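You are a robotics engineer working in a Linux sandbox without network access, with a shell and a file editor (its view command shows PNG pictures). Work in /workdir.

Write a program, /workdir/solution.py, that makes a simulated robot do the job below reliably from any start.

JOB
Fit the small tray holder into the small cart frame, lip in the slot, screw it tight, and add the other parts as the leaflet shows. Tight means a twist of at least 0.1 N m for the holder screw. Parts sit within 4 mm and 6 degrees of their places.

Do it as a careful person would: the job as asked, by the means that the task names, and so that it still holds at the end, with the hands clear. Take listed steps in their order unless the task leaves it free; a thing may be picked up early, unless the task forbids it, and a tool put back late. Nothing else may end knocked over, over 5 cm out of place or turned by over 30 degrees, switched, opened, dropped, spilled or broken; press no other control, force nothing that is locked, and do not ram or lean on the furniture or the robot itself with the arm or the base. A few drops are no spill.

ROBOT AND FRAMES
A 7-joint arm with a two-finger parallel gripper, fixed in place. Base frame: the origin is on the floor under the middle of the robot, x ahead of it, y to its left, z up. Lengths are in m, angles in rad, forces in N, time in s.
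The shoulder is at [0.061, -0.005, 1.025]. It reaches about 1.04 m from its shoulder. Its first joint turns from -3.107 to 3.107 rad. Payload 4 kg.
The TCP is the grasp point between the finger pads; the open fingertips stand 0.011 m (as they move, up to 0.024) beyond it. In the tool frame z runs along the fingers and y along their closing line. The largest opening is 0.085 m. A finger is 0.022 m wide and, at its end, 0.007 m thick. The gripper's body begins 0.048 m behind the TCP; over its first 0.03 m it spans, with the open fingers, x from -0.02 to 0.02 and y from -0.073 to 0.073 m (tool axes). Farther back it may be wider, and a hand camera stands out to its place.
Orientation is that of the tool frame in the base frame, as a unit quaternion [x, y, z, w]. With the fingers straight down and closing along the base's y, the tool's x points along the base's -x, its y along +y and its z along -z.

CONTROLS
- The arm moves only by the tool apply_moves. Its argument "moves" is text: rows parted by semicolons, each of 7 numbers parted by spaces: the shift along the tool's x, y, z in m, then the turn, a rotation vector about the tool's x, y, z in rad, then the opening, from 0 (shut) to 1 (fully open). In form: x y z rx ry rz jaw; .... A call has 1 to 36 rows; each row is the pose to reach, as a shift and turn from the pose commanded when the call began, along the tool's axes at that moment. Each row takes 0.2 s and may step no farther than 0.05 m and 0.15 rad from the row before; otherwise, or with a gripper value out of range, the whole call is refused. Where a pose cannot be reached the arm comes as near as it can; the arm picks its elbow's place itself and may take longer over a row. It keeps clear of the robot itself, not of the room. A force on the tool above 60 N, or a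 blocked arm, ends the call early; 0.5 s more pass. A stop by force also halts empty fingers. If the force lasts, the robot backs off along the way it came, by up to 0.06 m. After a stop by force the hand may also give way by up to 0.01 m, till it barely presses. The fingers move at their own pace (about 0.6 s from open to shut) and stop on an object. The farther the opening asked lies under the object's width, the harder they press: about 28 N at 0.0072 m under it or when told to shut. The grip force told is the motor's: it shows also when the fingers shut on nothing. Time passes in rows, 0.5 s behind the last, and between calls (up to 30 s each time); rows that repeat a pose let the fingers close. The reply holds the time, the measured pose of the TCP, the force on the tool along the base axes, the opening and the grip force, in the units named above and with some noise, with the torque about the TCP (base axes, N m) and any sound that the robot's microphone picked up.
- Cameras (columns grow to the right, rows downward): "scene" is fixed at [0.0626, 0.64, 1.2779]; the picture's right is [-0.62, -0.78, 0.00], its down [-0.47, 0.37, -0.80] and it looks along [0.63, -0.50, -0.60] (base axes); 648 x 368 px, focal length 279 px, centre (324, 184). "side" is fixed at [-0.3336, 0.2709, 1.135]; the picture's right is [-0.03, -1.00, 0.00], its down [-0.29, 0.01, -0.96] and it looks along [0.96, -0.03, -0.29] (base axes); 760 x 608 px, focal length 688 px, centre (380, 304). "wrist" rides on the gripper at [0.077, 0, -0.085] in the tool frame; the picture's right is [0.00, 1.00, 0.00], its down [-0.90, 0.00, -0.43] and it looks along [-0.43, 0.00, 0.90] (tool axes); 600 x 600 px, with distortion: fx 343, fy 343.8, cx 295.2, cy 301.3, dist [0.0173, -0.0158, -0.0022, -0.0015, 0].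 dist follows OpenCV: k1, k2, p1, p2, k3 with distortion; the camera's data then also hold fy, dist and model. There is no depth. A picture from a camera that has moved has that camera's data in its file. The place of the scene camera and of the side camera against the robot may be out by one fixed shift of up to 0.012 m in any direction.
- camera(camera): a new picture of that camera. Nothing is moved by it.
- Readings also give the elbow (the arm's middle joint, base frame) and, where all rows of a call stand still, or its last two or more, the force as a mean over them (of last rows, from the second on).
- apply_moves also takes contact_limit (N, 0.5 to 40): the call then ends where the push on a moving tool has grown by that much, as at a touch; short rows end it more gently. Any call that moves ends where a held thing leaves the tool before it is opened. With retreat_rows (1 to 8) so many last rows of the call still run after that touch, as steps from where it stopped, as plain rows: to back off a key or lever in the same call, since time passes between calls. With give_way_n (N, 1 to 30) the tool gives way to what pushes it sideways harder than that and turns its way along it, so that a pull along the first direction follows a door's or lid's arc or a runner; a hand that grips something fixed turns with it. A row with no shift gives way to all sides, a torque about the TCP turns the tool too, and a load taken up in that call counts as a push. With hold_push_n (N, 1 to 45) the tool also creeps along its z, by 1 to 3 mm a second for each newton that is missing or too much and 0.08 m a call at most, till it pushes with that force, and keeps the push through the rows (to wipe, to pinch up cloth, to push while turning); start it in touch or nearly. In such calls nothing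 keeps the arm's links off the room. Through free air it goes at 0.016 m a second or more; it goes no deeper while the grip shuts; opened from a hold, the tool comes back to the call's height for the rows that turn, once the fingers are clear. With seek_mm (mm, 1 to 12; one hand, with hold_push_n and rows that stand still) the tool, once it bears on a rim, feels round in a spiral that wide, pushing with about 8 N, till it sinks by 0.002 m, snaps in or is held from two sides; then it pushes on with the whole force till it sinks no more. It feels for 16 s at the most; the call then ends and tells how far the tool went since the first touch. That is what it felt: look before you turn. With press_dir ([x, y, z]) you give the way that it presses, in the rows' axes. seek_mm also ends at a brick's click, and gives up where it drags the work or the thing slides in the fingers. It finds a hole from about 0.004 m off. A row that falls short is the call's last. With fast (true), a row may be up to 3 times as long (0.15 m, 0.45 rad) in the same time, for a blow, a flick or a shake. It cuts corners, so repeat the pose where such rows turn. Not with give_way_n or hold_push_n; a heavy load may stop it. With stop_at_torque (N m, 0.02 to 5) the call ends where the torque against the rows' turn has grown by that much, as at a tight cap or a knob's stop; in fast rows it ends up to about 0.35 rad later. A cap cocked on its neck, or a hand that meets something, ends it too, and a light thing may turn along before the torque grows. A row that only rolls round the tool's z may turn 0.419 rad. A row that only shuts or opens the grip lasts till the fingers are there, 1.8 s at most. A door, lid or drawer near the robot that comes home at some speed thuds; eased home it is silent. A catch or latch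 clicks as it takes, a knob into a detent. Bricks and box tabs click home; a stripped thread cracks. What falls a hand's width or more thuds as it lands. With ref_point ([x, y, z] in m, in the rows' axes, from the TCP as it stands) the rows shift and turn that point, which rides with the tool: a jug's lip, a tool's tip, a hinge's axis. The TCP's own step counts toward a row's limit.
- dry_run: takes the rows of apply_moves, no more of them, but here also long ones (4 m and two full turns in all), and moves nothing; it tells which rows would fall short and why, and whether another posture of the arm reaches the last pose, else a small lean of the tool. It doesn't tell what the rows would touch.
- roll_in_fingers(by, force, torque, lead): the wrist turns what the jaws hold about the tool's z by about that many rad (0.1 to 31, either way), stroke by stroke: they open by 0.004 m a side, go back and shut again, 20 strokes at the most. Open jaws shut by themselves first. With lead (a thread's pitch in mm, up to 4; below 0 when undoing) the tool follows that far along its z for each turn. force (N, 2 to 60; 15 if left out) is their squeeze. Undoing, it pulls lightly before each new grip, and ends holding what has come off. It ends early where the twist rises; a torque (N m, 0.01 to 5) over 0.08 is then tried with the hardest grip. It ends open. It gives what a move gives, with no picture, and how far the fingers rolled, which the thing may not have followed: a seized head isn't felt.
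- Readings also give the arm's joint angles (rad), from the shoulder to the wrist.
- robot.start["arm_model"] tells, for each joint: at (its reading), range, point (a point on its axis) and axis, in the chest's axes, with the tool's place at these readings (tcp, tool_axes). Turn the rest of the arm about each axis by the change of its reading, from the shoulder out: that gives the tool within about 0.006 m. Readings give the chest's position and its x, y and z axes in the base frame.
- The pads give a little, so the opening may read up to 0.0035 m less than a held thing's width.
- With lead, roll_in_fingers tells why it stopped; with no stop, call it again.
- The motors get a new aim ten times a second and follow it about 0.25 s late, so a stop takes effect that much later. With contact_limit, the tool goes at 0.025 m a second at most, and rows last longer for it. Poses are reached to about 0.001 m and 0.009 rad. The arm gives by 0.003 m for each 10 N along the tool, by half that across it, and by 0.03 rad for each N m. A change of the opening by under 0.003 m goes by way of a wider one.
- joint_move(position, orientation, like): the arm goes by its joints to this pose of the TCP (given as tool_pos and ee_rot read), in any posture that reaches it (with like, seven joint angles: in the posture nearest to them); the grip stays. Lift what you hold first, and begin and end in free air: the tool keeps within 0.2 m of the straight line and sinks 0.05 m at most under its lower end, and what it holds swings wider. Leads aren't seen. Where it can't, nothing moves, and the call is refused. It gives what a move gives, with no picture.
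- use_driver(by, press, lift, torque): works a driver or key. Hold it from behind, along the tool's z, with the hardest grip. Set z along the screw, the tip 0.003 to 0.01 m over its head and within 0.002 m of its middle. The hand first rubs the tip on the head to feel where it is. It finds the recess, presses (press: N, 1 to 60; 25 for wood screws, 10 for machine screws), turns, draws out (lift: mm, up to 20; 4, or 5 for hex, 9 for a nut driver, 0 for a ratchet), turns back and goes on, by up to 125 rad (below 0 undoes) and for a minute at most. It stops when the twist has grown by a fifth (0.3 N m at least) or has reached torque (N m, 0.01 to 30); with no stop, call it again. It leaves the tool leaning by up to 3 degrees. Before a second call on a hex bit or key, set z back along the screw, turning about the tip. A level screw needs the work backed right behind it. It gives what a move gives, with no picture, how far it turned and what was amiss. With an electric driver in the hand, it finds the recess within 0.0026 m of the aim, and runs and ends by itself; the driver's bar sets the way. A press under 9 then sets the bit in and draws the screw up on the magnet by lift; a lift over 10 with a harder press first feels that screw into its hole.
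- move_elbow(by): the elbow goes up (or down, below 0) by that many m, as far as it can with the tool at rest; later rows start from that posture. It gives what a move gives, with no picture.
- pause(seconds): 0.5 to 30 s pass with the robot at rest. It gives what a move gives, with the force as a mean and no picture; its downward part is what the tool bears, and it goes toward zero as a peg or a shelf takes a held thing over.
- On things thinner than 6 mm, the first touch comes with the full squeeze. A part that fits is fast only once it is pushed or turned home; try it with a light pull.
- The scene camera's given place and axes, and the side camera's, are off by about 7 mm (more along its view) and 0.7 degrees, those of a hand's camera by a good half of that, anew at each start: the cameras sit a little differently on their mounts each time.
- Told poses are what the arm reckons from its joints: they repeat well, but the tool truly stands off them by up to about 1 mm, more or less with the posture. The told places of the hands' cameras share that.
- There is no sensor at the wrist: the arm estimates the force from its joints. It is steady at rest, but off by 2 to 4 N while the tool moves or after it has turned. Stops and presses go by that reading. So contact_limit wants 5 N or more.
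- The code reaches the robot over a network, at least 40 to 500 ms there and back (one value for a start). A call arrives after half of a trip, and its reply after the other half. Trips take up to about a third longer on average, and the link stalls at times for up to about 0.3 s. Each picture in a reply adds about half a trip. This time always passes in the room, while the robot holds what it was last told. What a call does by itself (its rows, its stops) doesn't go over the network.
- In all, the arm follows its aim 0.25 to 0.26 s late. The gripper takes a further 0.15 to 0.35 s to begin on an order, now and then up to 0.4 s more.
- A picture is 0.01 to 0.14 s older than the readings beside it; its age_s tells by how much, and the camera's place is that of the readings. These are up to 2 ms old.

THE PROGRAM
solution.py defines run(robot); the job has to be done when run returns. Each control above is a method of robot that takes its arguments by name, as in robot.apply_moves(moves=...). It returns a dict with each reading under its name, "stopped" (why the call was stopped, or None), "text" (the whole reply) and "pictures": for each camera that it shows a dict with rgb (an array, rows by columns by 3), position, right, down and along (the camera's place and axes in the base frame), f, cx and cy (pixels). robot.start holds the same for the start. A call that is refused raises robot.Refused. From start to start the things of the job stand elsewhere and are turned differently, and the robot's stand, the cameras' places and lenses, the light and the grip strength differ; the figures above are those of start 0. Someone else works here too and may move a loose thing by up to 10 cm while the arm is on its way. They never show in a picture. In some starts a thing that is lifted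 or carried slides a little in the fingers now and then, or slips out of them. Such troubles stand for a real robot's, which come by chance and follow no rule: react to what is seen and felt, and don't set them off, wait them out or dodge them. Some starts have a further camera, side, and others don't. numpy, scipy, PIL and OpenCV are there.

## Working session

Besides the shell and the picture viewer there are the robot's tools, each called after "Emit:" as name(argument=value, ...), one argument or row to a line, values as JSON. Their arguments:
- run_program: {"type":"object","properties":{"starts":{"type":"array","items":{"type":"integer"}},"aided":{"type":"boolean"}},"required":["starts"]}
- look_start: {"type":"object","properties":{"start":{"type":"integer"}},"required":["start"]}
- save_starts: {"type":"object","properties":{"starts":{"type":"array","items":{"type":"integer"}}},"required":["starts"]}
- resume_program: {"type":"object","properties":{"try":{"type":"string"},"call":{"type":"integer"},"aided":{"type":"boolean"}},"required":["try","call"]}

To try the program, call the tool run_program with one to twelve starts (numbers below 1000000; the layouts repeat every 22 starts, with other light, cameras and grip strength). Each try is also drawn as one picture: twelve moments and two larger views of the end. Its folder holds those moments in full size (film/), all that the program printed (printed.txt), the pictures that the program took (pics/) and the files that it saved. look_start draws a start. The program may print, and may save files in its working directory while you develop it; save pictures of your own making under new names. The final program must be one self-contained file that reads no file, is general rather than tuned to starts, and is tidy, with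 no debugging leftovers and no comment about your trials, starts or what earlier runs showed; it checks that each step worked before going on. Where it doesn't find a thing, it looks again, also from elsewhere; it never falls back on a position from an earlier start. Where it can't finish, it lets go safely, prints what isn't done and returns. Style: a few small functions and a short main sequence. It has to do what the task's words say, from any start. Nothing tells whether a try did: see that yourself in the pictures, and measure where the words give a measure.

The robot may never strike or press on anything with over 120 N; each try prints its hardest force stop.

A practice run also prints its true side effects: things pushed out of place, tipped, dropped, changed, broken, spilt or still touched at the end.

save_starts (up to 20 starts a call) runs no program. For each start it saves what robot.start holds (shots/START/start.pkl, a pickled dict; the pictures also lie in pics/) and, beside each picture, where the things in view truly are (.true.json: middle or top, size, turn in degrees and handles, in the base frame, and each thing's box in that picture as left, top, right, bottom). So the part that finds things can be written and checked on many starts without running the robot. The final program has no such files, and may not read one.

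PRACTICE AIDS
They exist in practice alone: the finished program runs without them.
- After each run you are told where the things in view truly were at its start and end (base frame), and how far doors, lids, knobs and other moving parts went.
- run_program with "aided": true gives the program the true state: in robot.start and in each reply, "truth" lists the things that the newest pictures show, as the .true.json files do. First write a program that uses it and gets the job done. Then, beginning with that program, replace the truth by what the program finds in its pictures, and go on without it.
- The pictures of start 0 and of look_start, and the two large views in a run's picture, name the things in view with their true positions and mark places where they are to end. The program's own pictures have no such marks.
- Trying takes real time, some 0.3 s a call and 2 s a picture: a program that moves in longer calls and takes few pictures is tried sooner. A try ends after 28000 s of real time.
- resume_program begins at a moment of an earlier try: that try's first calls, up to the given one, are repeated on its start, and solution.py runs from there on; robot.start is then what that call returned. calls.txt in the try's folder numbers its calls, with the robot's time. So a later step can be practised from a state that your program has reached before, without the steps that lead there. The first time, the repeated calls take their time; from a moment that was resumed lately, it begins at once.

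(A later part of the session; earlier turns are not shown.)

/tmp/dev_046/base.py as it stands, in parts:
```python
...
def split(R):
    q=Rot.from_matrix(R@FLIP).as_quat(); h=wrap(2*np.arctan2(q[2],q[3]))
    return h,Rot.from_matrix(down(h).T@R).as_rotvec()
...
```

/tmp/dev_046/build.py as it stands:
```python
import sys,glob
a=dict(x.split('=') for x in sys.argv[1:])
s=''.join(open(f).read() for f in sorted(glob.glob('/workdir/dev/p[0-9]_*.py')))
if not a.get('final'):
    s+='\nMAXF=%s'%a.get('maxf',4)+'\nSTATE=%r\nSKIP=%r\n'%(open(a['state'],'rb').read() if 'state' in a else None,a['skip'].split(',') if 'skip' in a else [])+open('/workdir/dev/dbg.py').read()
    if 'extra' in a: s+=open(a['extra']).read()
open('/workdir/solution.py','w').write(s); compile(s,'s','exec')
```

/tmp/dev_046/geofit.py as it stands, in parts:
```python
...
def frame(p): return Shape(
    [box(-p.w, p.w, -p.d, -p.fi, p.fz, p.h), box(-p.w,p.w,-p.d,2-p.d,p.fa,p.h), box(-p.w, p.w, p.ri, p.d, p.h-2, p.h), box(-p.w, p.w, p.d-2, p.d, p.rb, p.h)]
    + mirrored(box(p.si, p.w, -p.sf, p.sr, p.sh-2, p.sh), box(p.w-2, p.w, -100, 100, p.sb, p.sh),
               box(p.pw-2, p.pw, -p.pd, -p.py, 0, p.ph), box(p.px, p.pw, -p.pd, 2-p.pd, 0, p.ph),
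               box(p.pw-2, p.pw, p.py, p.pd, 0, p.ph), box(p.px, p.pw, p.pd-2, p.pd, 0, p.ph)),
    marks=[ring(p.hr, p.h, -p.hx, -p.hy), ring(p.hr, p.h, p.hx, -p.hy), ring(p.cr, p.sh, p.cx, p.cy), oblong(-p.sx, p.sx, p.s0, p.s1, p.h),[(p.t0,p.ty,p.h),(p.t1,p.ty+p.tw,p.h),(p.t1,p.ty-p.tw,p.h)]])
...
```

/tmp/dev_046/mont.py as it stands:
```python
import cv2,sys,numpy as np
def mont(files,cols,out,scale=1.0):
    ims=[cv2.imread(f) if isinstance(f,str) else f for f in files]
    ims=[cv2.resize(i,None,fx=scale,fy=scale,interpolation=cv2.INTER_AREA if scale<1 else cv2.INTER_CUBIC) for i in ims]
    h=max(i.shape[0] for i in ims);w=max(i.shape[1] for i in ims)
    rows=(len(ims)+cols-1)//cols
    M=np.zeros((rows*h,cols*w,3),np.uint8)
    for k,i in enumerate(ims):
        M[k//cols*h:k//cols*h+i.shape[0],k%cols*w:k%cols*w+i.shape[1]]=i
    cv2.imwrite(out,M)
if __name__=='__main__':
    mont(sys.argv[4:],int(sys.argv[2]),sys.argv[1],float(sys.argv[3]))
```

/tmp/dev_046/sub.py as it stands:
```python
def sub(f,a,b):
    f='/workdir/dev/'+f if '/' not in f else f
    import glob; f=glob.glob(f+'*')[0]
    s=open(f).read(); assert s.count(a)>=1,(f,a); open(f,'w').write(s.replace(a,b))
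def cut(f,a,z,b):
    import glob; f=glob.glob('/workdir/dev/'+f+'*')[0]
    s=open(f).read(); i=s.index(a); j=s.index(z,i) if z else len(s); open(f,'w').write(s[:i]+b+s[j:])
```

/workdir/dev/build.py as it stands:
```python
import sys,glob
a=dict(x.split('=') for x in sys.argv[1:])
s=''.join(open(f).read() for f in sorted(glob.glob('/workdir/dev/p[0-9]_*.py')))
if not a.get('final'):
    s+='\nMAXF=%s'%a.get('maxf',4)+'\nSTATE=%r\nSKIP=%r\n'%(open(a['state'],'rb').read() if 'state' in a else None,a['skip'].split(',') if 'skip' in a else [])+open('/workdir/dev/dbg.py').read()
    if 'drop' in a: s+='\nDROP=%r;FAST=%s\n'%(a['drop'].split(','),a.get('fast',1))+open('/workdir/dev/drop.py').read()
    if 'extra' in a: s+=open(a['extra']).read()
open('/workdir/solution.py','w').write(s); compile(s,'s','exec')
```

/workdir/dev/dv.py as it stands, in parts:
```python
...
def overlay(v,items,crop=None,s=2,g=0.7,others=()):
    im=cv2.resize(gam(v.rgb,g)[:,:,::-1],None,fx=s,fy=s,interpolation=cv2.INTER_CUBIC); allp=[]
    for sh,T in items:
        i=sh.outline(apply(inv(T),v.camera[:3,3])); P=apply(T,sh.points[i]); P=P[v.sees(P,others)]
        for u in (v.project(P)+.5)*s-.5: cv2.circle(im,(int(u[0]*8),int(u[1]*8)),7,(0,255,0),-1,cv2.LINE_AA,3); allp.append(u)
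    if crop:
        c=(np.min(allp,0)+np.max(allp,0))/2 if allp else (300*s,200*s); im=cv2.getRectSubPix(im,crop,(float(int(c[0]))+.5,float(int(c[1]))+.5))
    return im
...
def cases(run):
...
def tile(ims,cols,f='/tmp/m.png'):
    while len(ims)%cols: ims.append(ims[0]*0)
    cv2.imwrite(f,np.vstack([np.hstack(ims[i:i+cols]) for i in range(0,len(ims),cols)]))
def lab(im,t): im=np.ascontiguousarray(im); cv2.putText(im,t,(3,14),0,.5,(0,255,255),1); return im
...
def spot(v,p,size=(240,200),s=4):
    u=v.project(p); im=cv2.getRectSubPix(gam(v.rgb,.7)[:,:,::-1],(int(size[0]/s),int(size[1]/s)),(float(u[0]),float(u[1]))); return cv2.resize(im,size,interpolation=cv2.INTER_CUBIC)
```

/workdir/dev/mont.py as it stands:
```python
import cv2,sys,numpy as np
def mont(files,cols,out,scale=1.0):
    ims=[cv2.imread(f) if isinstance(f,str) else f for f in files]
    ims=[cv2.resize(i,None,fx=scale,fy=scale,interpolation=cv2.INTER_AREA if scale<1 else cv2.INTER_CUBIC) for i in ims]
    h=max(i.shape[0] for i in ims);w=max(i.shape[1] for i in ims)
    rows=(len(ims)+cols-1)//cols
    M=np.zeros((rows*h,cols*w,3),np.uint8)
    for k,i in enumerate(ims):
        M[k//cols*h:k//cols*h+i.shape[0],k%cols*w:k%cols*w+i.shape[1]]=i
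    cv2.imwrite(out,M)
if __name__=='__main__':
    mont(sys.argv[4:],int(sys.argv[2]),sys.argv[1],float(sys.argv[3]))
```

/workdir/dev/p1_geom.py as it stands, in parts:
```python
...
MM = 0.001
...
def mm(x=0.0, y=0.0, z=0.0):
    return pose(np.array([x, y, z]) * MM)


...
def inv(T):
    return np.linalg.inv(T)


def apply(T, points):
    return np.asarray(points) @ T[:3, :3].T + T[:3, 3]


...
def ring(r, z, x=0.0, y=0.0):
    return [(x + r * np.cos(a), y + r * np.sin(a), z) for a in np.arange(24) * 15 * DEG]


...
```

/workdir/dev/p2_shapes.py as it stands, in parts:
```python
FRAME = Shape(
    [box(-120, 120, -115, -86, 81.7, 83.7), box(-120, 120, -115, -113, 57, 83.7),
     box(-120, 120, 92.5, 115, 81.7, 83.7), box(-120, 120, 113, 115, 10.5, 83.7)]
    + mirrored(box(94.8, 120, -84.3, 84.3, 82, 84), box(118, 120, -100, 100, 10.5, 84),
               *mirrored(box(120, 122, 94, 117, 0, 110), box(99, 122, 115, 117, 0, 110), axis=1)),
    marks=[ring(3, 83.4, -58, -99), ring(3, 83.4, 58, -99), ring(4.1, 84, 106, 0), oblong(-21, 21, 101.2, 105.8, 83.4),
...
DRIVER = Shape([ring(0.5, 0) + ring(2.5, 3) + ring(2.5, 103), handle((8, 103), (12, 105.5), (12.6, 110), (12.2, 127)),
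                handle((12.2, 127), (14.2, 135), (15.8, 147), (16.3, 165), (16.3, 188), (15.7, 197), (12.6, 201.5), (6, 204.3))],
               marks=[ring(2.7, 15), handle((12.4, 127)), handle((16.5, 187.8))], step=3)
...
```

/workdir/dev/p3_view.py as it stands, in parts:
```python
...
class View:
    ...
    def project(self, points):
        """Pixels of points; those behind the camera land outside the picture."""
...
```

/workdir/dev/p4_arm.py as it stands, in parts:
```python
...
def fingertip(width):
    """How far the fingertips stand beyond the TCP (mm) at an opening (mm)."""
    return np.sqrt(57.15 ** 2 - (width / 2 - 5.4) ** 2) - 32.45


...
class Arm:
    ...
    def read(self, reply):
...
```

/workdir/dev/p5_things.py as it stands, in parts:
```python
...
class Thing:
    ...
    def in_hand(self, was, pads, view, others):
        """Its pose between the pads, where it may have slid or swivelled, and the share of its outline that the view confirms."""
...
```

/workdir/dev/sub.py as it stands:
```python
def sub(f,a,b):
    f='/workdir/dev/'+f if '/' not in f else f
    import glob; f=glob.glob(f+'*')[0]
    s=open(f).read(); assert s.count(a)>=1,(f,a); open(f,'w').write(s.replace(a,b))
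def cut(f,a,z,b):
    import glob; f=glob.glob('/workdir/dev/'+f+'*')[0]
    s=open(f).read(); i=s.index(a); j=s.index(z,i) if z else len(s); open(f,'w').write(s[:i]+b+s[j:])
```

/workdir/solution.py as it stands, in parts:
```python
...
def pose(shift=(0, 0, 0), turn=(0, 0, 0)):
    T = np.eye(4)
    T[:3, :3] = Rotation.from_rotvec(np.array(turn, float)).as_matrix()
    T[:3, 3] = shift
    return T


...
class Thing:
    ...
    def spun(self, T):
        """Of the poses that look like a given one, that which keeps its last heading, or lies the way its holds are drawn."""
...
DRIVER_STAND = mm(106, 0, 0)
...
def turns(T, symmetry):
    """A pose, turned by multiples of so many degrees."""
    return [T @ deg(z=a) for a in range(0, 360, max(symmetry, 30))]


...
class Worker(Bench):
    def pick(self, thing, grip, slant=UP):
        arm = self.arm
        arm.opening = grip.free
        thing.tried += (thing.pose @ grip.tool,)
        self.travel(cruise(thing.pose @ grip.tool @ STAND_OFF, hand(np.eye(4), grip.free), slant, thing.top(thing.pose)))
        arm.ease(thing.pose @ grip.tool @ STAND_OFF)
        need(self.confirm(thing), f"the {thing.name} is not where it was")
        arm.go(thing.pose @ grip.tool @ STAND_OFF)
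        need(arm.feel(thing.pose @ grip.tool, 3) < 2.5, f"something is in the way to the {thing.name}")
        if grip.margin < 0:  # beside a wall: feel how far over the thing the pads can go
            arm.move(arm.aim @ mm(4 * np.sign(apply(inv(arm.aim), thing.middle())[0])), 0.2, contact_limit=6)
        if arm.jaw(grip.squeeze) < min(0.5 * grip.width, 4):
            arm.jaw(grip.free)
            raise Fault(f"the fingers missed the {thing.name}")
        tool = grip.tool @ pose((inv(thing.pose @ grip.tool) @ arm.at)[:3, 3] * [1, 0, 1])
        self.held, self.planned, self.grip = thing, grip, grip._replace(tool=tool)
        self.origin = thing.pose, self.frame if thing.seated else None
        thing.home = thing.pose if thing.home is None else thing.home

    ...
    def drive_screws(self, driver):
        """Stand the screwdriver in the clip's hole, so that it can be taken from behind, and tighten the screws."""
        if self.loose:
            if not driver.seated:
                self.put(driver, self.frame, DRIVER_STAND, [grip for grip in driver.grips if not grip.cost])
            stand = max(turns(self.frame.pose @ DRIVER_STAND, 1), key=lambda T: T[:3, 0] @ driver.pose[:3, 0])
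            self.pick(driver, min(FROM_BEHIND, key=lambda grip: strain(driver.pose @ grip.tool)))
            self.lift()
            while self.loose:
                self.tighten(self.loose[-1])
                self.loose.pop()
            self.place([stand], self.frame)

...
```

```bash
cd /workdir; cat dev/dbg.py; cat dev/d.sh; cat dev/dv.py
```

```text
# ---- dev only
import pickle,time,traceback,sys,os
np.set_printoptions(suppress=True,precision=1,linewidth=200)
W=None; LAST={}
def P6(T): return np.r_[T[:3,3]*1000,turn_of(T)/DEG]
def FP(T):
    U=inv(W.frame.pose)@T; return '%s y%.0f t%.1f'%((U[:3,3]*1000).round(1),np.arctan2(U[1,0],U[0,0])/DEG if abs(U[2,2])>.5 else np.arctan2(U[1,2],U[0,2])/DEG,np.arccos(min(1,abs(U[2,2])))/DEG)
class Spy:
    def __init__(s,r): s.r=r; s.n=0; s.start=r.start; s.Refused=r.Refused
    def __getattr__(s,k):
        def f(**kw):
            try: o=getattr(s.r,k)(**kw)
            except s.Refused as e: print('  @%d REFUSED'%s.n,k,e); FAULTS.append('@%d refused %s'%(s.n,k)); raise
            s.n+=1; LAST.update(o); LAST['n']=s.n
            if k=='apply_moves' and any(q.startswith('out of reach') for q in o): print('    @%d SHORT'%s.n,np.round(o['joint angles'],2).tolist(),{q:str(v)[:160] for q,v in o.items() if 'row' in q or 'reach' in q})
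            if k in('roll_in_fingers','use_driver','move_elbow') or o.get('stopped') or 'seek_mm' in kw or any('sound' in q or 'heard' in q for q in o):
                print('    @%d'%s.n,k,(apply(inv(W.frame.pose),o['tool_pos'])*1000).round(1) if 'tool_pos' in o and W.frame.pose is not None else '',o.get('ft_force'),o.get('grip_width'),{q:(v[:150 if k!='apply_moves' or q!='stopped' else 60] if isinstance(v,str) else v) for q,v in o.items() if v is not None and 'in row' not in q and q not in ('text','truth','pictures','elbow','chest axes','chest position','joint angles','ee_rot',"joints allow a turn about the tool's z of",'tool_pos','ft_force','wrist_torque','grip_width','gripper_force','mean force','stops so far','clock')})
            return o
        return f
def truth(th):
    key={'first screw':'r screw','second screw':'r screw','screwdriver':'driver'}.get(th.name,th.name)
    c=apply(th.pose,th.shape.middle); L=[t for t in LAST.get('truth',[]) if key in t['name']]
    if not L: return ''
    t=min(L,key=lambda t:norm(t['centre']-c)); return 'TRUE d%s t%d'%(((t['centre']-c)@W.frame.pose[:3,:3]*1000).round(1),t['tilt'])
_fit=fit
def fit(*a,**k):
    r=_fit(*a,**k); LAST.setdefault('shares',[]).append(r); return r
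def wrap_(cls,name,after=None,before=None):
    f=getattr(cls,name)
    def g(s,*a,**k):
        b=before(s,*a,**k) if before else None
        try: r=None; r=f(s,*a,**k); return r
        finally:
            if after: after(s,b,r,*a,**k)
    setattr(cls,name,g)
wrap_(Bench,'confirm',lambda s,b,r,th,*a,**k:print('   @%d confirm'%LAST['n'],th.name,'%.2f'%LAST['shares'][-1][1],'moved',P6(inv(b)@LAST['shares'][-1][0]),FP(th.pose),truth(th)),lambda s,th,*a,**k:th.pose)
def _h(s,b,r,*a,**k):
    th,g=b; print('   @%d hold'%LAST['n'],th.name,'w%.1f'%s.arm.width,['%.2f'%q[1] for q in LAST['shares'][1:]],P6(g.tool@inv(s.grip.tool)),truth(th))
def _hb(s,*a,**k): LAST['shares']=[(np.eye(4),0)]; return s.held,s.grip
wrap_(Worker,'check_hold',_h,_hb)
wrap_(Worker,'pick',lambda s,b,r,*a,**k:print('   w %.1f f %.1f'%(s.arm.width,LAST['gripper_force'])),lambda s,th,g,*a,**k:print('  @%d pick'%LAST.get('n',0),th.name,FP(th.pose),'roll/lean',(polar(th.pose@g.tool)[3:]/DEG).round(),'w',g.width))
wrap_(Worker,'approach',lambda s,b,r,*a,**k:print('  @%d over'%LAST['n'],FP(r[0]),'roll/lean',(polar(r[0]@s.grip.tool)[3:]/DEG).round()) if r else 0)
wrap_(Worker,'release',None,lambda s,goal,*a,**k:print('   release at',FP(s.arm.at@inv(s.grip.tool))))
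wrap_(Bench,'seek',lambda s,b,r,th:print('  @%d SEEK'%LAST['n'],th.name,FP(th.pose) if th.pose is not None else None))
def _stop(s,th):
    if len(FAULTS)>=MAXF: raise RuntimeError('dev stop')
wrap_(Bench,'seek',None,_stop)
wrap_(Bench,'take_stock',lambda s,b,r:print(' F',P6(s.frame.pose),'M',P6(s.arm.mount)) if s.frame.pose is not None else 0)
CASES=[]
def case(kind,s,th): CASES.append(dict(kind=kind,n=LAST['n'],name=th.name,mount=s.arm.mount.copy(),at=s.arm.at,width=s.arm.width,poses=[t.pose for t in s.things],truth=LAST.get('truth'),tool=s.grip.tool if s.grip else None))
wrap_(Bench,'confirm',None,lambda s,th,*a,**k:(case('confirm',s,th),CASES[-1].update(n=LAST['n']+1)))
wrap_(Worker,'line_up',lambda s,b,r,goal,base,h:print('   base %.2f'%LAST['shares'][-1][1],P6(inv(goal)@r)[:2]) if base and r is not None else 0)
wrap_(Worker,'check_hold',None,lambda s,*a,**k:(case('hold',s,s.held),CASES[-1].update(n=LAST['n']+1)))
_bm=best_match
def best_match(th,found,*a):
    found=sorted(found,key=lambda m:-m[1]**2*m[2]); m=_bm(th,found,*a); alt=[r for r in found if not m or norm((r[0]-m[0])[:3,3])>.02]
    if m or alt: print('   match',th.name,FP(m[0])+' %.2f/%.2f'%m[1:] if m else None,'alt %s %.2f/%.2f'%(FP(alt[0][0]),*alt[0][1:3]) if alt else '',truth(NS(name=th.name,shape=th.shape,pose=m[0])) if m and len(a[0])<4 else '')
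    return m
from types import SimpleNamespace as NS
_se=search
def search(th,p,f,V,O):
    r=_se(th,p,f,V,O); case('search',W,th); CASES[-1].update(n0=CAMS[-len(V)]-1,point=p,fell=f,seats=th.seats,match=r and tuple(r)); return r
CAMS=[]
wrap_(Arm,'look',lambda s,b,r:CAMS.append(LAST['n']))
_F=Fault.__init__
FAULTS=[]
def _fi(s,*a): _F(s,*a); print('  @%d FAULT'%LAST.get('n',0),*a,(np.round(LAST['joint angles'],2).tolist(),LAST.get('text','')[:300]) if 'reach' in str(a[0]) else ''); FAULTS.append('@%d %s'%(LAST.get('n',0),str(a[0])[:60]))
Fault.__init__=_fi
_steps=steps; _run=run
def steps(w):
    global W; W=w; L=_steps(w)
    if STATE:
        st=pickle.loads(STATE); w.arm.mount[:]=st['mount']; w.arm.opening=min(85,w.arm.width); w.robot.n=st['n']
        for t,d in zip(w.things,st['things']): t.__dict__.update(d)
        w.__dict__.update(st['extra'])
        L=L[[n for n,_ in L].index(st['step']):]
    def mk(n,f):
        def g():
            print('== %s @%d t=%.0f cpu=%.0f'%(n,w.robot.n,LAST.get('clock',0),time.process_time()))
            pickle.dump(dict(step=n,n=w.robot.n,mount=w.arm.mount,things=[{k:v for k,v in t.__dict__.items() if k in('pose','seated','home','seats')} for t in w.things],extra={}),open('state_%03d.pkl'%w.robot.n,'wb'))
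            f()
        return g
    return [(n,mk(n,f)) for n,f in L if not any(k in n for k in SKIP)]
def run(robot):
    import contextlib
    with open('log.txt','w') as f, contextlib.redirect_stdout(f): run2(robot)
    print('END calls',LAST['n'],RESULT or FAULTS)
RESULT=[]
def run2(robot):
    if 'tool_pos' not in robot.start: robot.start.update(robot.pause(seconds=.5))
    try: _run(Spy(robot))
    except Exception: print('\n'.join(l for l in traceback.format_exc().splitlines() if '^' not in l and ' in g' not in l and 'r=None' not in l)[-350:]); FAULTS.append('CRASH')
    pickle.dump(CASES,open('cases.pkl','wb')); print('END calls',LAST['n'],'cpu %.0f'%time.process_time(),FAULTS)
# d.sh RUN from-pattern [n] : compact log from a pattern on
sed -n "/$2/,\$p" /workdir/runs/$1/log.txt | grep -vE "move_elbow|^   base|^   w |SEEK|match [a-z ]* None|'heard': 'thud'" | sed -E "s/(first|second) screw/scr/g; s/(\[.[01]\.[0-9]+.)[^]]*\]/\1]/; s/  */ /g; s/\[ /[/g; s/ \]/]/g; s/(-?[0-9]+)\.[0-9]?([] ])/\1\2/g; s/'//g; s/roll.lean //; s/moved \[[^]]*\] //; s/stopped in row [0-9]+: //; s/the force on the tool changed.*/force/" | cut -c1-${4:-130} | head -${3:-20}
import sys,glob,json,pickle,time; sys.path.insert(0,'/workdir/dev')
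from util import load,save,gam
from mont import mont
for _f in sorted(glob.glob('/workdir/dev/p[0-9]*_*.py')): exec(compile(open(_f).read(),_f,'exec'))
np.set_printoptions(suppress=True,precision=2,linewidth=170)
def P6(T): return np.r_[T[:3,3]*1000,turn_of(T)/DEG]
def overlay(v,items,crop=None,s=2,g=0.7,others=()):
    im=cv2.resize(gam(v.rgb,g)[:,:,::-1],None,fx=s,fy=s,interpolation=cv2.INTER_CUBIC); allp=[]
    for sh,T in items:
        i=sh.outline(apply(inv(T),v.camera[:3,3])); P=apply(T,sh.points[i]); P=P[v.sees(P,others)]
        for u in (v.project(P)+.5)*s-.5: cv2.circle(im,(int(u[0]*8),int(u[1]*8)),7,(0,255,0),-1,cv2.LINE_AA,3); allp.append(u)
    if crop:
        c=(np.min(allp,0)+np.max(allp,0))/2 if allp else (300*s,200*s); im=cv2.getRectSubPix(im,crop,(float(int(c[0]))+.5,float(int(c[1]))+.5))
    return im
def edge_report(sh,T,views,minn=12,others=()):
    G={}
    for v in views:
        pts,ac,fo,st=v.edges(sh,T,3,others); px=v.project(apply(T,pts)); miss=((fo-px)*ac).sum(1)
        push=np.stack([((v.project(apply(T,pts+e*1e-5))-px)*ac).sum(1)/1e-2 for e in np.eye(3)],1)
        for p,a,m,s in zip(pts,push,miss,st):
            t=sh.tangents[norm(sh.points-p).argmin()]
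            if abs(t).max()<0.9999 or s<0.04: continue
            k=tuple('*' if abs(t[i])>.5 else '%.1f'%(p[i]*1000) for i in range(3)); G.setdefault(k,[]).append(np.r_[a,m])
    for k in sorted(G):
        A=np.array(G[k])
        if len(A)<minn: continue
        w=np.ones(len(A))
        for _ in range(6):
            H=(A[:,:3].T*w)@A[:,:3]+np.eye(3)*0.01*len(A); x=np.linalg.solve(H,(A[:,:3].T*w)@A[:,3]); w=1/(1+((A[:,3]-A[:,:3]@x)/.5)**2)
        print('   %-22s n=%d'%(','.join(k),len(A)),x.round(1),end='\n')
from truth import *
from types import SimpleNamespace as NS
CAM=np.array([[0,-.903,-.43,.077],[1,0,0,0],[0,-.43,.903,-.085],[0,0,0,1]])
def vload(f,M,w=85):
    v=View(load(f),M); v.tool=v.told@inv(CAM); v.blockers=hand(v.tool,w)[:1]; return v
def wpics(run): return sorted(glob.glob('/workdir/runs/%s/pics/*wrist.png'%run),key=lambda f:int(f.split('/')[-1].split('_')[0]))
def cases(run):
    run=glob.glob('/workdir/runs/'+run)[0]
    cams=[int(l.split()[0]) for l in open(run+'/calls.txt') if l.split()[-1]=='camera'][::-1]; P=wpics(run.split('/')[-1])[::-1]; C=catalogue(); out=[]
    for c in pickle.load(open(glob.glob(run+'/**/cases.pkl',recursive=True)[0],'rb')):
        c=NS(**c)
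        if c.n not in cams or c.kind=='search': continue
        c.file=P[cams.index(c.n)]; c.run=run.split('/')[-1]; i=[t.name for t in C].index(c.name); c.thing=C[i]; c.shape=C[i].shape
        c.T=c.poses[i] if c.kind=='confirm' else c.at@inv(c.tool); c.F=c.poses[0]
        c.others=[(t.shape,T) for t,T in zip(C,c.poses) if T is not None and t is not C[i]]+[(SURROUNDS,c.F)]
        c.view=lambda c=c: View(load(c.file),c.mount.copy(),hand(c.at,c.width)[:1]); out.append(c)
    return out
def tile(ims,cols,f='/tmp/m.png'):
    while len(ims)%cols: ims.append(ims[0]*0)
    cv2.imwrite(f,np.vstack([np.hstack(ims[i:i+cols]) for i in range(0,len(ims),cols)]))
def lab(im,t): im=np.ascontiguousarray(im); cv2.putText(im,t,(3,14),0,.5,(0,255,255),1); return im
def pics(run,ns,M,w=85):
    run=glob.glob('/workdir/runs/'+run)[0].split('/')[-1]
    cams=[int(l.split()[0]) for l in open('/workdir/runs/%s/calls.txt'%run) if l.split()[-1]=='camera'][::-1]; P=wpics(run)[::-1]
    return [vload(P[cams.index(n)],M,w) for n in ns if n in cams]
def state(run,k=1): return pickle.load(open(sorted(glob.glob('/workdir/runs/%s/state_*.pkl'%run))[k],'rb'))
def world(run,k=-1):
    c=pickle.load(open('/workdir/runs/%s/cases.pkl'%run,'rb'))[k]; C=catalogue()
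    for t,T in zip(C,c['poses']): t.pose=T
    return C
def oth(C,t): return [(u.shape,u.pose) for u in C if u is not t and u.pose is not None]+[(SURROUNDS,C[0].pose)]
def hits(bodies,path,C,t,m=1.5): return [u.name[-6:] for u in C if u is not t and u.pose is not None and collides(bodies,path,[(u.shape,u.pose)],m)]
def searches(pat,name='',first=True):
    out=[]
    for run in sorted(glob.glob('/workdir/runs/'+pat)):
        run=run.split('/')[-1]; C=catalogue(); seen=[]
        for c in pickle.load(open('/workdir/runs/%s/cases.pkl'%run,'rb')):
            c=NS(**c)
            if c.kind!='search' or not c.fell or name not in c.name: continue
            i=[t.name for t in C].index(c.name); c.C=catalogue(); c.run=run; c.thing=c.C[i]; c.shape=c.thing.shape; c.F=c.poses[0]
            for t,T in zip(c.C,c.poses): t.pose=T
            c.thing.seats=c.seats; key={'first screw':'r screw','second screw':'r screw','screwdriver':'driver'}.get(c.name,c.name)
            L=[t for t in c.truth or [] if key in t['name']]
            if key=='r screw': o=c.C[21-i]; L=[t for t in L if o.pose is None or norm(t['centre']-o.middle())>.008]
            c.tr=L[0] if L else None; c.p=np.array(c.tr['centre']) if L else None
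            if first and any(n==c.name and (p is None and c.p is None or p is not None and c.p is not None and norm(p-c.p)<.002) for n,p in seen): continue
            seen.append((c.name,c.p)); c.others=oth(c.C,c.thing)[:-1]; c.views=lambda c=c: pics(c.run,range(c.n0+1,c.n+1),c.mount.copy()); c.tag='%s@%d'%(run[1:3]+'_'+run[9:],c.n); out.append(c)
    return out
def spot(v,p,size=(240,200),s=4):
    u=v.project(p); im=cv2.getRectSubPix(gam(v.rgb,.7)[:,:,::-1],(int(size[0]/s),int(size[1]/s)),(float(u[0]),float(u[1]))); return cv2.resize(im,size,interpolation=cv2.INTER_CUBIC)
```

```bash
cd /workdir; sh dev/d.sh 069_start133 "== tighten" 60 170; cat > /tmp/t.py <<'E'
exec(open('/workdir/dev/dv.py').read())
L=[c for c in cases('069_start133') if c.kind=='hold' and c.name=='screwdriver']
print([(c.n,round((c.T[2,3]-.74)*1000)) for c in L])
E
python /tmp/t.py
```

```text
== tighten the screws @188 t=772 cpu=40
 @188 pick screwdriver [-493 22 4] y-65 t86 [-18 -0 0] w 33
 @193 confirm screwdriver 0.94 [-493 22 4] y-65 t86 TRUE d[0 1 4] t0
 @200 hold screwdriver w33 [0.96] [-0 0 -0 0 -0 0] TRUE d[0 0 3] t2
 @200 over [-441 32 4] y-95 t86 [-50 1 1]
 @202 hold screwdriver w33 [0.92] [0 0 0 -0 -0 0] TRUE d[0 -0 3] t2
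 release at [-442 32 6] y-95 t86.7
 @209 confirm screwdriver 0.93 [-443 31 4] y-95 t86 TRUE d[-0 1 4] t0
 match screwdriver [-442 32 4] y-95 t86 0.97/0.46 alt [-455 -172 4] y82 t86 0.25/0.46 TRUE d[-0] t0
 @216 pick screwdriver [-442 32 4] y-95 t86 [-52 0 60] w 33
 @226 confirm screwdriver 0.97 [-442 31 4] y-96 t86 TRUE d[-0] t0
 @235 hold screwdriver w33 [0.91] [-1 -0 -1 0 -0 1] TRUE d[-1 2 0] t85
 @235 over [106 0 0] y-60 t0 [45 0 -26]
 @237 hold screwdriver w33 [0.90] [-0 -0 0 -0 0 1] TRUE d[-1 3 -0] t87
 release at [106 -0 1] y-60 t0.2
 @243 confirm screwdriver 0.93 [106 1 0] y-54 t1 TRUE d[-1 2 -0] t88
 @244 pick screwdriver [106 1 0] y-54 t1 [52 -1 -2] w 33
 @247 confirm screwdriver 0.77 [109 0 0] y-52 t2 TRUE d[-3 3 -0] t88
 @254 hold screwdriver w31 [0.90] [-2 -2 -0 -0 0 -0] TRUE d[1 3 0] t86
 @256 hold screwdriver w31 [0.85] [0 0 0 0 -0 -0] TRUE d[0 3 0] t87
 @258 use_driver [55 -107 261] [0.0, -1.0, 0] 0.0319 {stopped: the bit has slid off the head, turned: 0.593}
 @260 hold screwdriver w31 [0.88] [0 2 -0 0 -0 0] TRUE d[2 -2 -0] t82
 @262 hold screwdriver w31 [0.90] [0 -2 0 -0 -0 -0] TRUE d[0 4 0] t87
 @264 use_driver [41 -101 259] [1.6, 1.4, -4] 0.0319 {stopped: the bit has left its recess, turned: 4.555}
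 @266 hold screwdriver w31 [0.94] [-2 -0 -0 -0 0 -0] TRUE d[1 4 -0] t80
 @268 hold screwdriver w31 [0.93] [-2 0 0 0 0 0] TRUE d[1 3 0] t86
 @271 use_driver [53 -105 262] [0.2, -2.7, 1] 0.0319 {stopped: the bit has slid off the head, turned: 1.745}
 @273 hold screwdriver w31 [0.92] [1 2 -0 0 -0 0] TRUE d[3 -2 -0] t81
 @275 hold screwdriver w31 [0.92] [0 -1 0 -0 -0 0] TRUE d[0 3 -0] t87
 @277 use_driver [53 -111 262] [1.0, -0.4, -1] 0.0319 {stopped: the bit has slid off the head, turned: 0.0}
 @278 FAULT a screw does not get tight 
 @279 hold screwdriver w31 [0.78] [0 -1 -0 -0 0 -2] TRUE d[4 -0 -0] t80
 @283 hold screwdriver w31 [0.93] [-1 1 0 0 0 -0] TRUE d[-2 4 -0] t89
 @283 over [109 0 0] y-53 t2 [58 -2 -3]
 @285 hold screwdriver w31 [0.93] [-1 -0 -0 0 0 -0] TRUE d[-0 3 -0] t88
 @287 apply_moves [102 2 264] [1.4, -1.3, 0] 0.0319 {stopped: force
 @288 apply_moves [102 2 264] [-0.7,] 0.0319 {stopped: force
 @290 apply_moves [102 2 263] [-0.6,] 0.0319 {stopped: force
 @291 apply_moves [102 2 263] [0.4, -0.2, 1] 0.0319 {stopped: force
 @293 apply_moves [104 2 264] [-1.0,] 0.0319 {stopped: force
 @294 apply_moves [104 3 264] [-1.5,] 0.0319 {stopped: force
 @296 apply_moves [102 3 264] [-0.1,] 0.0319 {stopped: force
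 @297 apply_moves [101 3 264] [-0.6,] 0.0319 {stopped: force
 @299 apply_moves [103 0 263] [-0.8,] 0.0319 {stopped: force
 @300 apply_moves [103 0 264] [0.5, 0.2, 1] 0.0319 {stopped: force
 @302 apply_moves [103 4 264] [-0.9,] 0.0319 {stopped: force
 @303 apply_moves [103 4 264] [-0.6,] 0.0319 {stopped: force
 @305 apply_moves [100 1 263] [0.3, 0.4, 0] 0.0319 {stopped: force
 @306 apply_moves [100 1 263] [0.8, 0.1, 0] 0.0319 {stopped: force
 @308 apply_moves [104 1 264] [-0.6,] 0.0319 {stopped: force
 @309 apply_moves [104 1 264] [-0.4,] 0.0319 {stopped: force
 @311 apply_moves [101 5 264] [0.7, -0.6, 0] 0.0319 {stopped: force
 @312 apply_moves [101 4 264] [-0.7,] 0.0319 {stopped: force
 @314 apply_moves [102 0 263] [0.3, 0.3, 1] 0.0319 {stopped: force
 @315 apply_moves [101 0 263] [-0.2,] 0.0319 {stopped: force
 @317 apply_moves [105 3 264] [-0.1,] 0.0319 {stopped: force
 @318 apply_moves [105 3 264] [0.2, -0.1, 0] 0.0319 {stopped: force
 @320 apply_moves [98 3 257] [0.0, 0.3, -0] 0.0319 {stopped: force
 @321 apply_moves [99 4 257] [-0.1,] 0.0319 {stopped: force
 @323 apply_moves [104 -0 263] [-0.7,] 0.0319 {stopped: force
[(200, 128), (202, 103), (235, 122), (237, 97), (254, 121), (256, 102), (260, 101), (262, 102), (266, 100), (268, 102), (273, 101), (275, 102), (279, 101), (283, 121), (285, 98), (326, 99), (367, 98), (408, 98), (464, 121), (466, 102), (473, 122), (475, 102), (476, 103), (479, 123), (482, 98), (523, 99), (564, 98), (605, 98), (645, 86), (668, 127), (670, 101), (699, 122), (701, 98), (718, 123), (720, 102), (726, 121), (728, 97), (747, 127), (749, 101), (775, 128), (777, 103)]
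```

```bash
cd /workdir; for r in runs/069_* runs/061_*; do echo -n "$r "; grep "^ F " $r/log.txt; done; cat > /tmp/t.py <<'E'
exec(open('/workdir/dev/dv.py').read())
L=[c for c in cases('069_start133') if c.kind=='hold' and c.name=='screwdriver' and c.n in (256,262,268,275,466,475)]
ims=[]
for c in L:
    v=c.view(); pads=c.at@mm(z=fingertip(c.width)-5)
    T,s=c.thing.in_hand(c.T,pads,v,c.others)
    im=overlay(v,[(DRIVER,T),(FRAME,c.F)],s=4,others=[])
    u=v.project(apply(T,[0,0,.02]))*4
    ims.append(lab(cv2.getRectSubPix(im,(400,400),(float(u[0]),float(u[1]))),str(c.n)))
tile(ims,3)
E
python /tmp/t.py
```

```text
runs/069_start133  F [578.6 -55.8 740.   -0.   -0.  -90.1] M [  2.    1.9 -12.3  -0.3   0.3  -0.3]
runs/069_start134  F [590.1 156.7 740.    0.    0.  -45.1] M [-6.5  3.6 10.1  0.2 -0.1 -0.1]
runs/069_start135  F [ 334.4 -413.3  740.    -0.    -0.  -134.9] M [ 0.2  1.6 -5.2  0.2  0.6 -0.2]
runs/069_start136  F [ 628.3 -206.6  740.    -0.    -0.   -90. ] M [-1.3  0.1 -8.9  0.2  0.2 -0.3]
runs/069_start137  F [ 578.6 -155.9  740.     0.     0.   -89.9] M [2.8 1.9 9.5 0.1 0.  0.5]
runs/069_start138  F [ 529.7 -156.1  740.     0.     0.   -89.9] M [-1.2  2.7  0.5  0.2  0.1 -0.2]
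runs/069_start139  F [ 429.5 -405.1  740.     0.     0.   -90. ] M [-1.5  1.4 -9.   0.1  0.3 -0.6]
runs/069_start140  F [379.9 368.8 740.    0.    0.  -45.1] M [-0.8  1.  -3.2  0.1 -0.2 -0.2]
runs/069_start141  F [ 478.3 -206.8  740.    -0.    -0.   -90.1] M [  2.5   2.7 -12.9   0.2   0.1  -0.2]
runs/069_start142  F [477.6  44.5 740.    0.    0.  -90. ] M [-0.7  1.  -1.2  0.2  0.2 -0.2]
runs/069_start143  F [579.8 -56.  740.    0.    0.  -90. ] M [-2.3  2.2 -4.1 -0.2  0.3  0.2]
runs/069_start144  F [ 530.7 -106.7  740.     0.     0.   -90. ] M [ 4.2 -0.3  1.1 -0.3  0.2 -0.1]
runs/061_start124  F [ 440.5 -307.9  740.    -0.    -0.  -134.9] M [-1.2 -3.  -5.   0.2 -0.2  0.1]
runs/061_start125  F [ 528.1 -206.2  740.    -0.    -0.   -90. ] M [ 3.   6.2 -0.4 -0.  -0.1 -0.2]
runs/061_start126  F [ 582.5 -308.   740.    -0.    -0.  -135. ] M [-0.8  3.1  4.7  0.  -0.  -0. ]
runs/061_start127  F [ 528.4 -106.4  740.    -0.    -0.   -90. ] M [ 5.4  0.2  4.9 -0.3  0.1 -0. ]
runs/061_start128  F [ 479.9 -156.7  740.    -0.    -0.   -90. ] M [-0.1  2.5  7.7 -0.1  0.5  0.3]
runs/061_start129  F [ 579.  -256.8  740.     0.     0.   -90. ] M [ 1.6 -3.3 -3.6  0.6 -0.7 -0.3]
runs/061_start130  F [520.2 228.  740.    0.    0.  -45. ] M [  2.6   1.8 -11.2   0.3   0.1   0.1]
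runs/061_start131  F [590.5 157.3 740.    0.    0.  -45. ] M [-2.   2.1  2.9  0.   0.2  0.2]
runs/061_start132  F [520.6 298.8 740.    0.    0.  -45. ] M [ 2.8 -0.9 -0.1  0.1 -0.1 -0.2]
runs/061_start16  F [ 581.6 -308.   740.    -0.    -0.  -135. ] M [-4.6  5.2  0.9  0.1 -0.2  0.2]
runs/061_start38  F [ 581.7 -307.4  740.    -0.    -0.  -135. ] M [ 3.4  2.2  7.   0.2  0.2 -0.1]
runs/061_start82  F [ 581.2 -308.   740.    -0.    -0.  -135. ] M [-2.9 -1.7 -4.1  0.2  0.3 -0.4]
```

View /tmp/m.png

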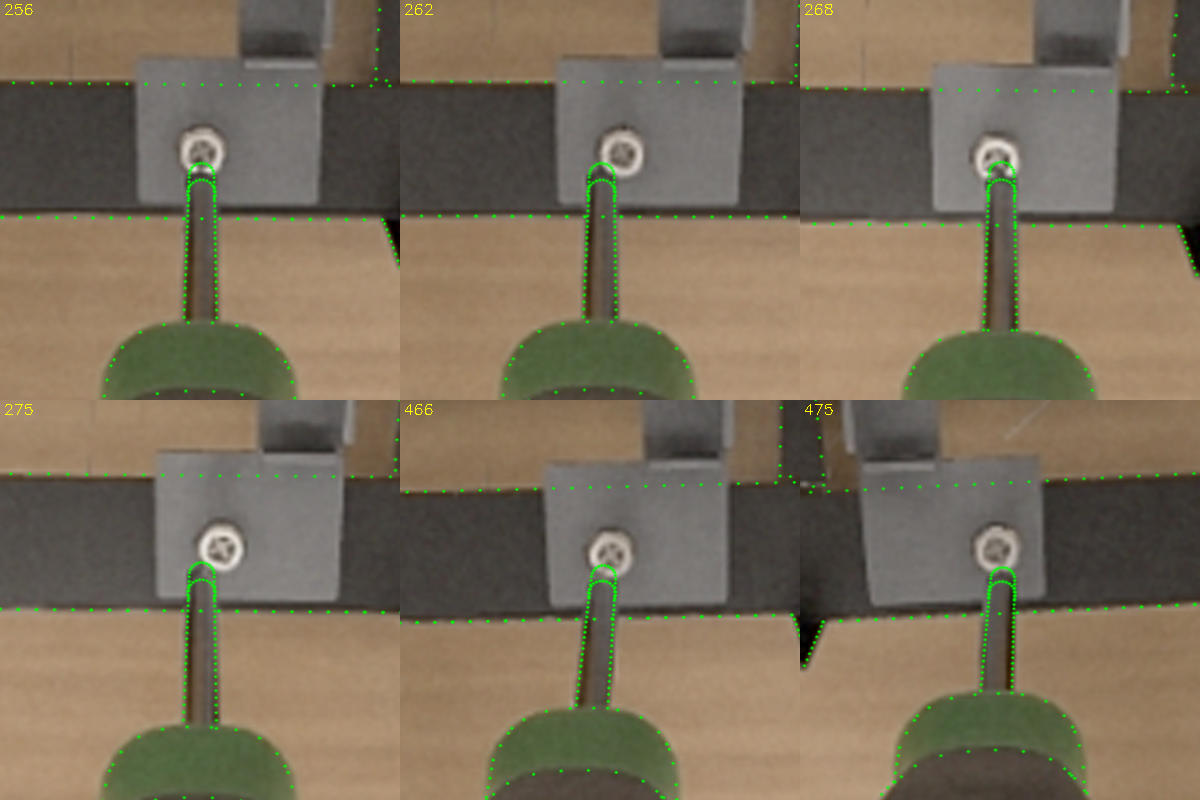

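```bash
cd /workdir; cat > /tmp/t.py <<'E'
exec(open('/workdir/dev/dv.py').read())
ims=[]
for r in sorted(glob.glob('/workdir/runs/069_*')+glob.glob('/workdir/runs/061_*')):
    r=r.split('/')[-1]
    L=[c for c in cases(r) if c.kind=='hold' and c.name=='screwdriver']
    L=[c for c in L if abs(apply(inv(c.F),c.T[:3,3])[1]+.099)<.01 and c.T[2,3]<.74+.108]
    if r.endswith('133'): L=[c for c in L if c.n in (256,268,466)]
    else: L=L[:1]
    for c in L:
        v=c.view(); pads=c.at@mm(z=fingertip(c.width)-5)
        T,s=c.thing.in_hand(c.T,pads,v,c.others)
        im=spot(v,T[:3,3],(200,240),8).copy()
        u0=v.project(T[:3,3])
        for z,rr in((0,0),(3,2.5),(15,2.7)):
            P=v.project(apply(T,np.array(ring(rr,z))*MM)); y=int(120+(P[:,1].min()-u0[1])*8)
            cv2.line(im,(40,y),(60,y),(0,255,0),1)
        ims.append(lab(im,r[-3:]+'@%d'%c.n))
tile(ims,6)
E
python /tmp/t.py
```

```text
(no output)
```

View /tmp/m.png

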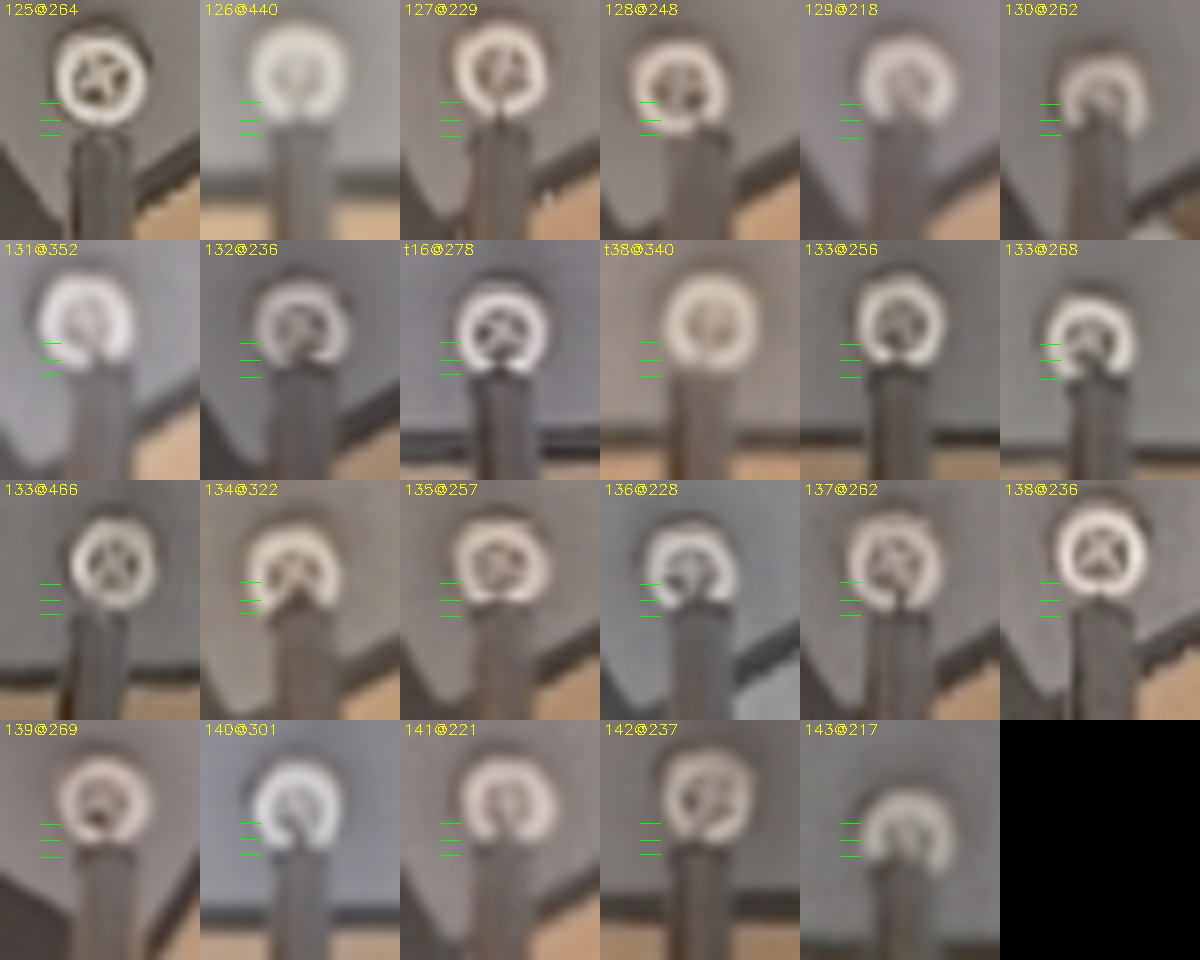

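```bash
cd /workdir; for r in runs/069_* runs/061_*; do echo "${r: -3} $(grep -B3 use_driver $r/log.txt | grep -E 'hold|use_driver' | sed -E "s/.*hold screwdriver (w[0-9.]*).*TRUE d(\[[^]]*\]) (t[0-9]*).*/\1\2\3/; s/.*use_driver.*'stopped': '([^']{0,22}).*/\1/" | tr -s ' ' | tr '\n' ' ' | cut -c1-400)"; done; grep -n "use_driver" runs/069_start133/calls.txt | head -3
```

```text
133 w31.9[1. 3.3 0.5]t86 w31.9[0.4 3.9 0.2]t87 the bit has slid off t w31.9[ 2.3 -2.4 -0.2]t82 w31.9[0.5 4.5 0. ]t87 the bit has left its r w31.9[ 1.3 4.1 -0.1]t80 w31.9[1. 3.6 0.1]t86 the bit has slid off t w31.9[ 3.6 -2.4 -0.2]t81 w31.9[ 0.6 3.7 -0.5]t87 the bit has slid off t w32.8[ 0.1 3.9 -0.2]t88 w32.8[1. 4. 0.]t87 the twist has grown w31.9[1. 4. 0.3]t87 w31.9[ 0.5 3.6 -0.1]t87 the twist has gro
134 w31.7[ 2.5 3.4 -0.1]t88 w31.7[ 2.7 4.3 -0.3]t87 the twist has grown w31.7[ 2.8 3.8 -0.2]t87 w31.7[ 3. 4. -0.2]t88 the twist has grown 
135 w32.1[ 2.8 3. -0.5]t87 w32.1[ 2.5 3.4 -0.5]t87 the twist has grown w32.1[ 0.5 4. -0.3]t87 w32.1[0.8 3.8 0.2]t87 the twist has grown 
136 w32.5[-2.7 -2.7 -0.9]t86 w32.5[-2.2 -2.5 -0.8]t87 the twist has grown w32.5[-1.1 -3.8 0.2]t86 w32.5[-1.3 -2.8 -0.4]t86 the twist has grown 
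137 w32.0[ 2.3 3. -0.3]t88 w32.0[2.6 3.1 0.2]t87 the twist has grown w32.0[ 0.3 3.7 -0.1]t88 w32.0[1.1 4.6 0.2]t87 the twist has grown 
138 w32.1[2.3 1.9 0.3]t87 w32.1[2.5 2.2 0.1]t87 the twist has grown w32.1[ 0.3 2.7 -0.1]t87 w32.1[1.3 2.4 0.3]t87 the twist has grown 
139 w31.9[ 4.4 0.4 -0.7]t87 w31.9[ 4.1 -0.2 -1.3]t87 the twist has grown w31.9[ 4.4 -0.3 -0.4]t86 w31.9[ 5. -0.2 -1. ]t87 the twist has grown 
140 w31.8[-1.5 4. -0.5]t87 w31.8[-1.2 3.6 -0.7]t87 the twist has grown w31.8[-1.2 3. -0.2]t87 w31.8[-1.1 3.5 -0. ]t88 the twist has grown 
141 w31.8[ 1.9 4.7 -0.7]t87 w31.8[ 2.1 4.3 -1. ]t87 the twist has grown w31.8[ 2.2 4.1 -0.7]t87 w31.8[2. 4.6 0.2]t87 the twist has grown 
142 w31.9[ 1.4 5.3 -0.4]t88 w31.9[ 1.5 5.3 -0.5]t87 the bit has found no r w31.9[-0.9 -3.3 -1.3]t87 w31.9[1.6 5. 0. ]t87 the twist has grown w31.9[-1.8 5.1 -0.1]t87 w31.9[-1.3 4.9 -0.5]t87 the twist has grown 
143 w31.9[1.1 3.2 0.4]t87 w31.9[1.1 3.2 0.2]t86 the twist has grown w31.9[0.5 3.1 0.4]t88 w31.9[ 1.1 3.7 -0.5]t88 the twist has grown 
144 
124 
125 w33.2[-1.3 -2.5 0.3]t87 w33.2[-2.3 -2.8 0.4]t86 the twist has grown w33.2[-0.1 -3.6 0.3]t86 w33.2[-0.6 -2.5 -0.6]t86 the twist has grown 
126 w32.5[-0. 2.8 -0.1]t88 w32.5[-0.5 3.2 -0.7]t87 the twist has grown w32.0[-1.3 3.1 -0.4]t87 w32.0[-1.3 3. -0.6]t87 the twist has grown 
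127 w32.0[ 1.8 3.8 -0.3]t87 w32.0[1.7 3.3 0.3]t87 the twist has grown w32.0[-0.1 4. -0.2]t87 w32.0[-0.1 3.5 -0.5]t87 the twist has grown 
128 w32.4[1.8 2.1 0.1]t87 w32.4[ 1.6 1.6 -0.4]t87 the twist has grown w31.9[ 1.8 2. -0. ]t87 w31.9[1.9 2.1 0.3]t87 the twist has grown 
129 w32.7[ 2. 3.4 -0.7]t87 w32.7[ 1.6 3.6 -0.6]t87 the twist has grown w32.7[ 1.7 3.1 -0.8]t89 w32.7[ 1.8 3.2 -0.3]t87 the twist has grown 
130 w32.4[ 1.6 3.9 -0.3]t88 w32.4[ 2.4 3.2 -1.1]t86 the twist has grown w32.4[-0.5 3.7 -0.7]t87 w32.4[ 0.2 3.3 -0.6]t87 the twist has grown 
131 w32.8[2.4 3. 0.1]t87 w32.8[ 2.7 3.2 -0.1]t87 the twist has grown w32.4[ 2.4 2.9 -0.2]t88 w32.4[ 2.7 3.5 -0.6]t87 the twist has grown 
132 w32.8[ 1.1 3.2 -0.1]t87 w32.8[ 1.3 3.1 -0.5]t87 the twist has grown w32.8[-0.4 3.4 0.6]t88 w32.8[-0.6 3.6 0. ]t87 the twist has grown 
t16 w31.9[ 0.2 2.9 -0.8]t87 w31.9[-0.3 3. 0.3]t87 the twist has grown w31.9[-1.7 2.7 -0.4]t87 w31.9[-2.5 3.1 -0.1]t87 the twist has grown 
t38 w31.8[-0.1 3.6 -0. ]t88 w31.8[ 0.3 4. -0.1]t87 the twist has grown w31.8[-1.8 4.1 -0.2]t87 w31.8[-1.8 3.9 -0.3]t87 the twist has grown 
t82 
258:258 975.5 s use_driver
264:264 1017.2 s use_driver
271:271 1041.4 s use_driver
```

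```bash
cd /workdir; cat > /tmp/e.py <<'E'
exec(open('/workdir/dev/sub.py').read())
sub('p7',"        self.origin = thing.pose, self.frame if thing.seated else None\n","        self.origin = (thing.spun(thing.seats[-1]), self.frame) if thing.seated else (thing.pose, None)\n")
sub('p7',"""            stand = max(turns(self.frame.pose @ DRIVER_STAND, 1), key=lambda T: T[:3, 0] @ driver.pose[:3, 0])
""","""            stand = driver.spun(self.frame.pose @ DRIVER_STAND)
""")
E
python /tmp/e.py; python dev/build.py final=1; awk 'length>120' solution.py | wc -l; awk 'length>130' solution.py | wc -l; awk '{print length}' solution.py | sort -n | tail -1; python -m pyflakes solution.py 2>&1 | head; cat dev/stock.py
```

```text
54
11
135
python3.13: No module named pyflakes
# offline take_stock on recorded runs
exec(open('/workdir/dev/dv.py').read())
for run in sorted(glob.glob('/workdir/runs/'+sys.argv[1]))[int(sys.argv[2])::2]:
    run=run.split('/')[-1]
    try: st=state(run)
    except Exception: continue
    C=catalogue(); F=st['things'][0]['pose']; V=pics(run,range(0,st['n']+1),st['mount'])[2:17]; C[0].pose=F; C[1].pose=st['things'][1]['pose']; o=''
    for t,d in list(zip(C,st['things']))[2:]:
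        area = (F @ mm(0, 300), 0.36, 0.2) if t is C[2] else (F @ mm(0, 80), 0.59, 0.32)
        m=best_match(t,matches(t,t.rests,V,area,oth(C,t)),V,oth(C,t)); t.pose=m and m.pose
        e=min(norm((t.pose-q['pose'])[:3,3]) for q in ([d] if 'w' not in t.name[-1] else st['things'][-2:]))*1000 if m else 999
        o+=' %s%s'%(m and '%.0f/%.0f'%(m[1]*100,m[2]*100),'!%s %.0f'%(t.name,e) if e>3 else '')
    print(run,o,flush=True)
```

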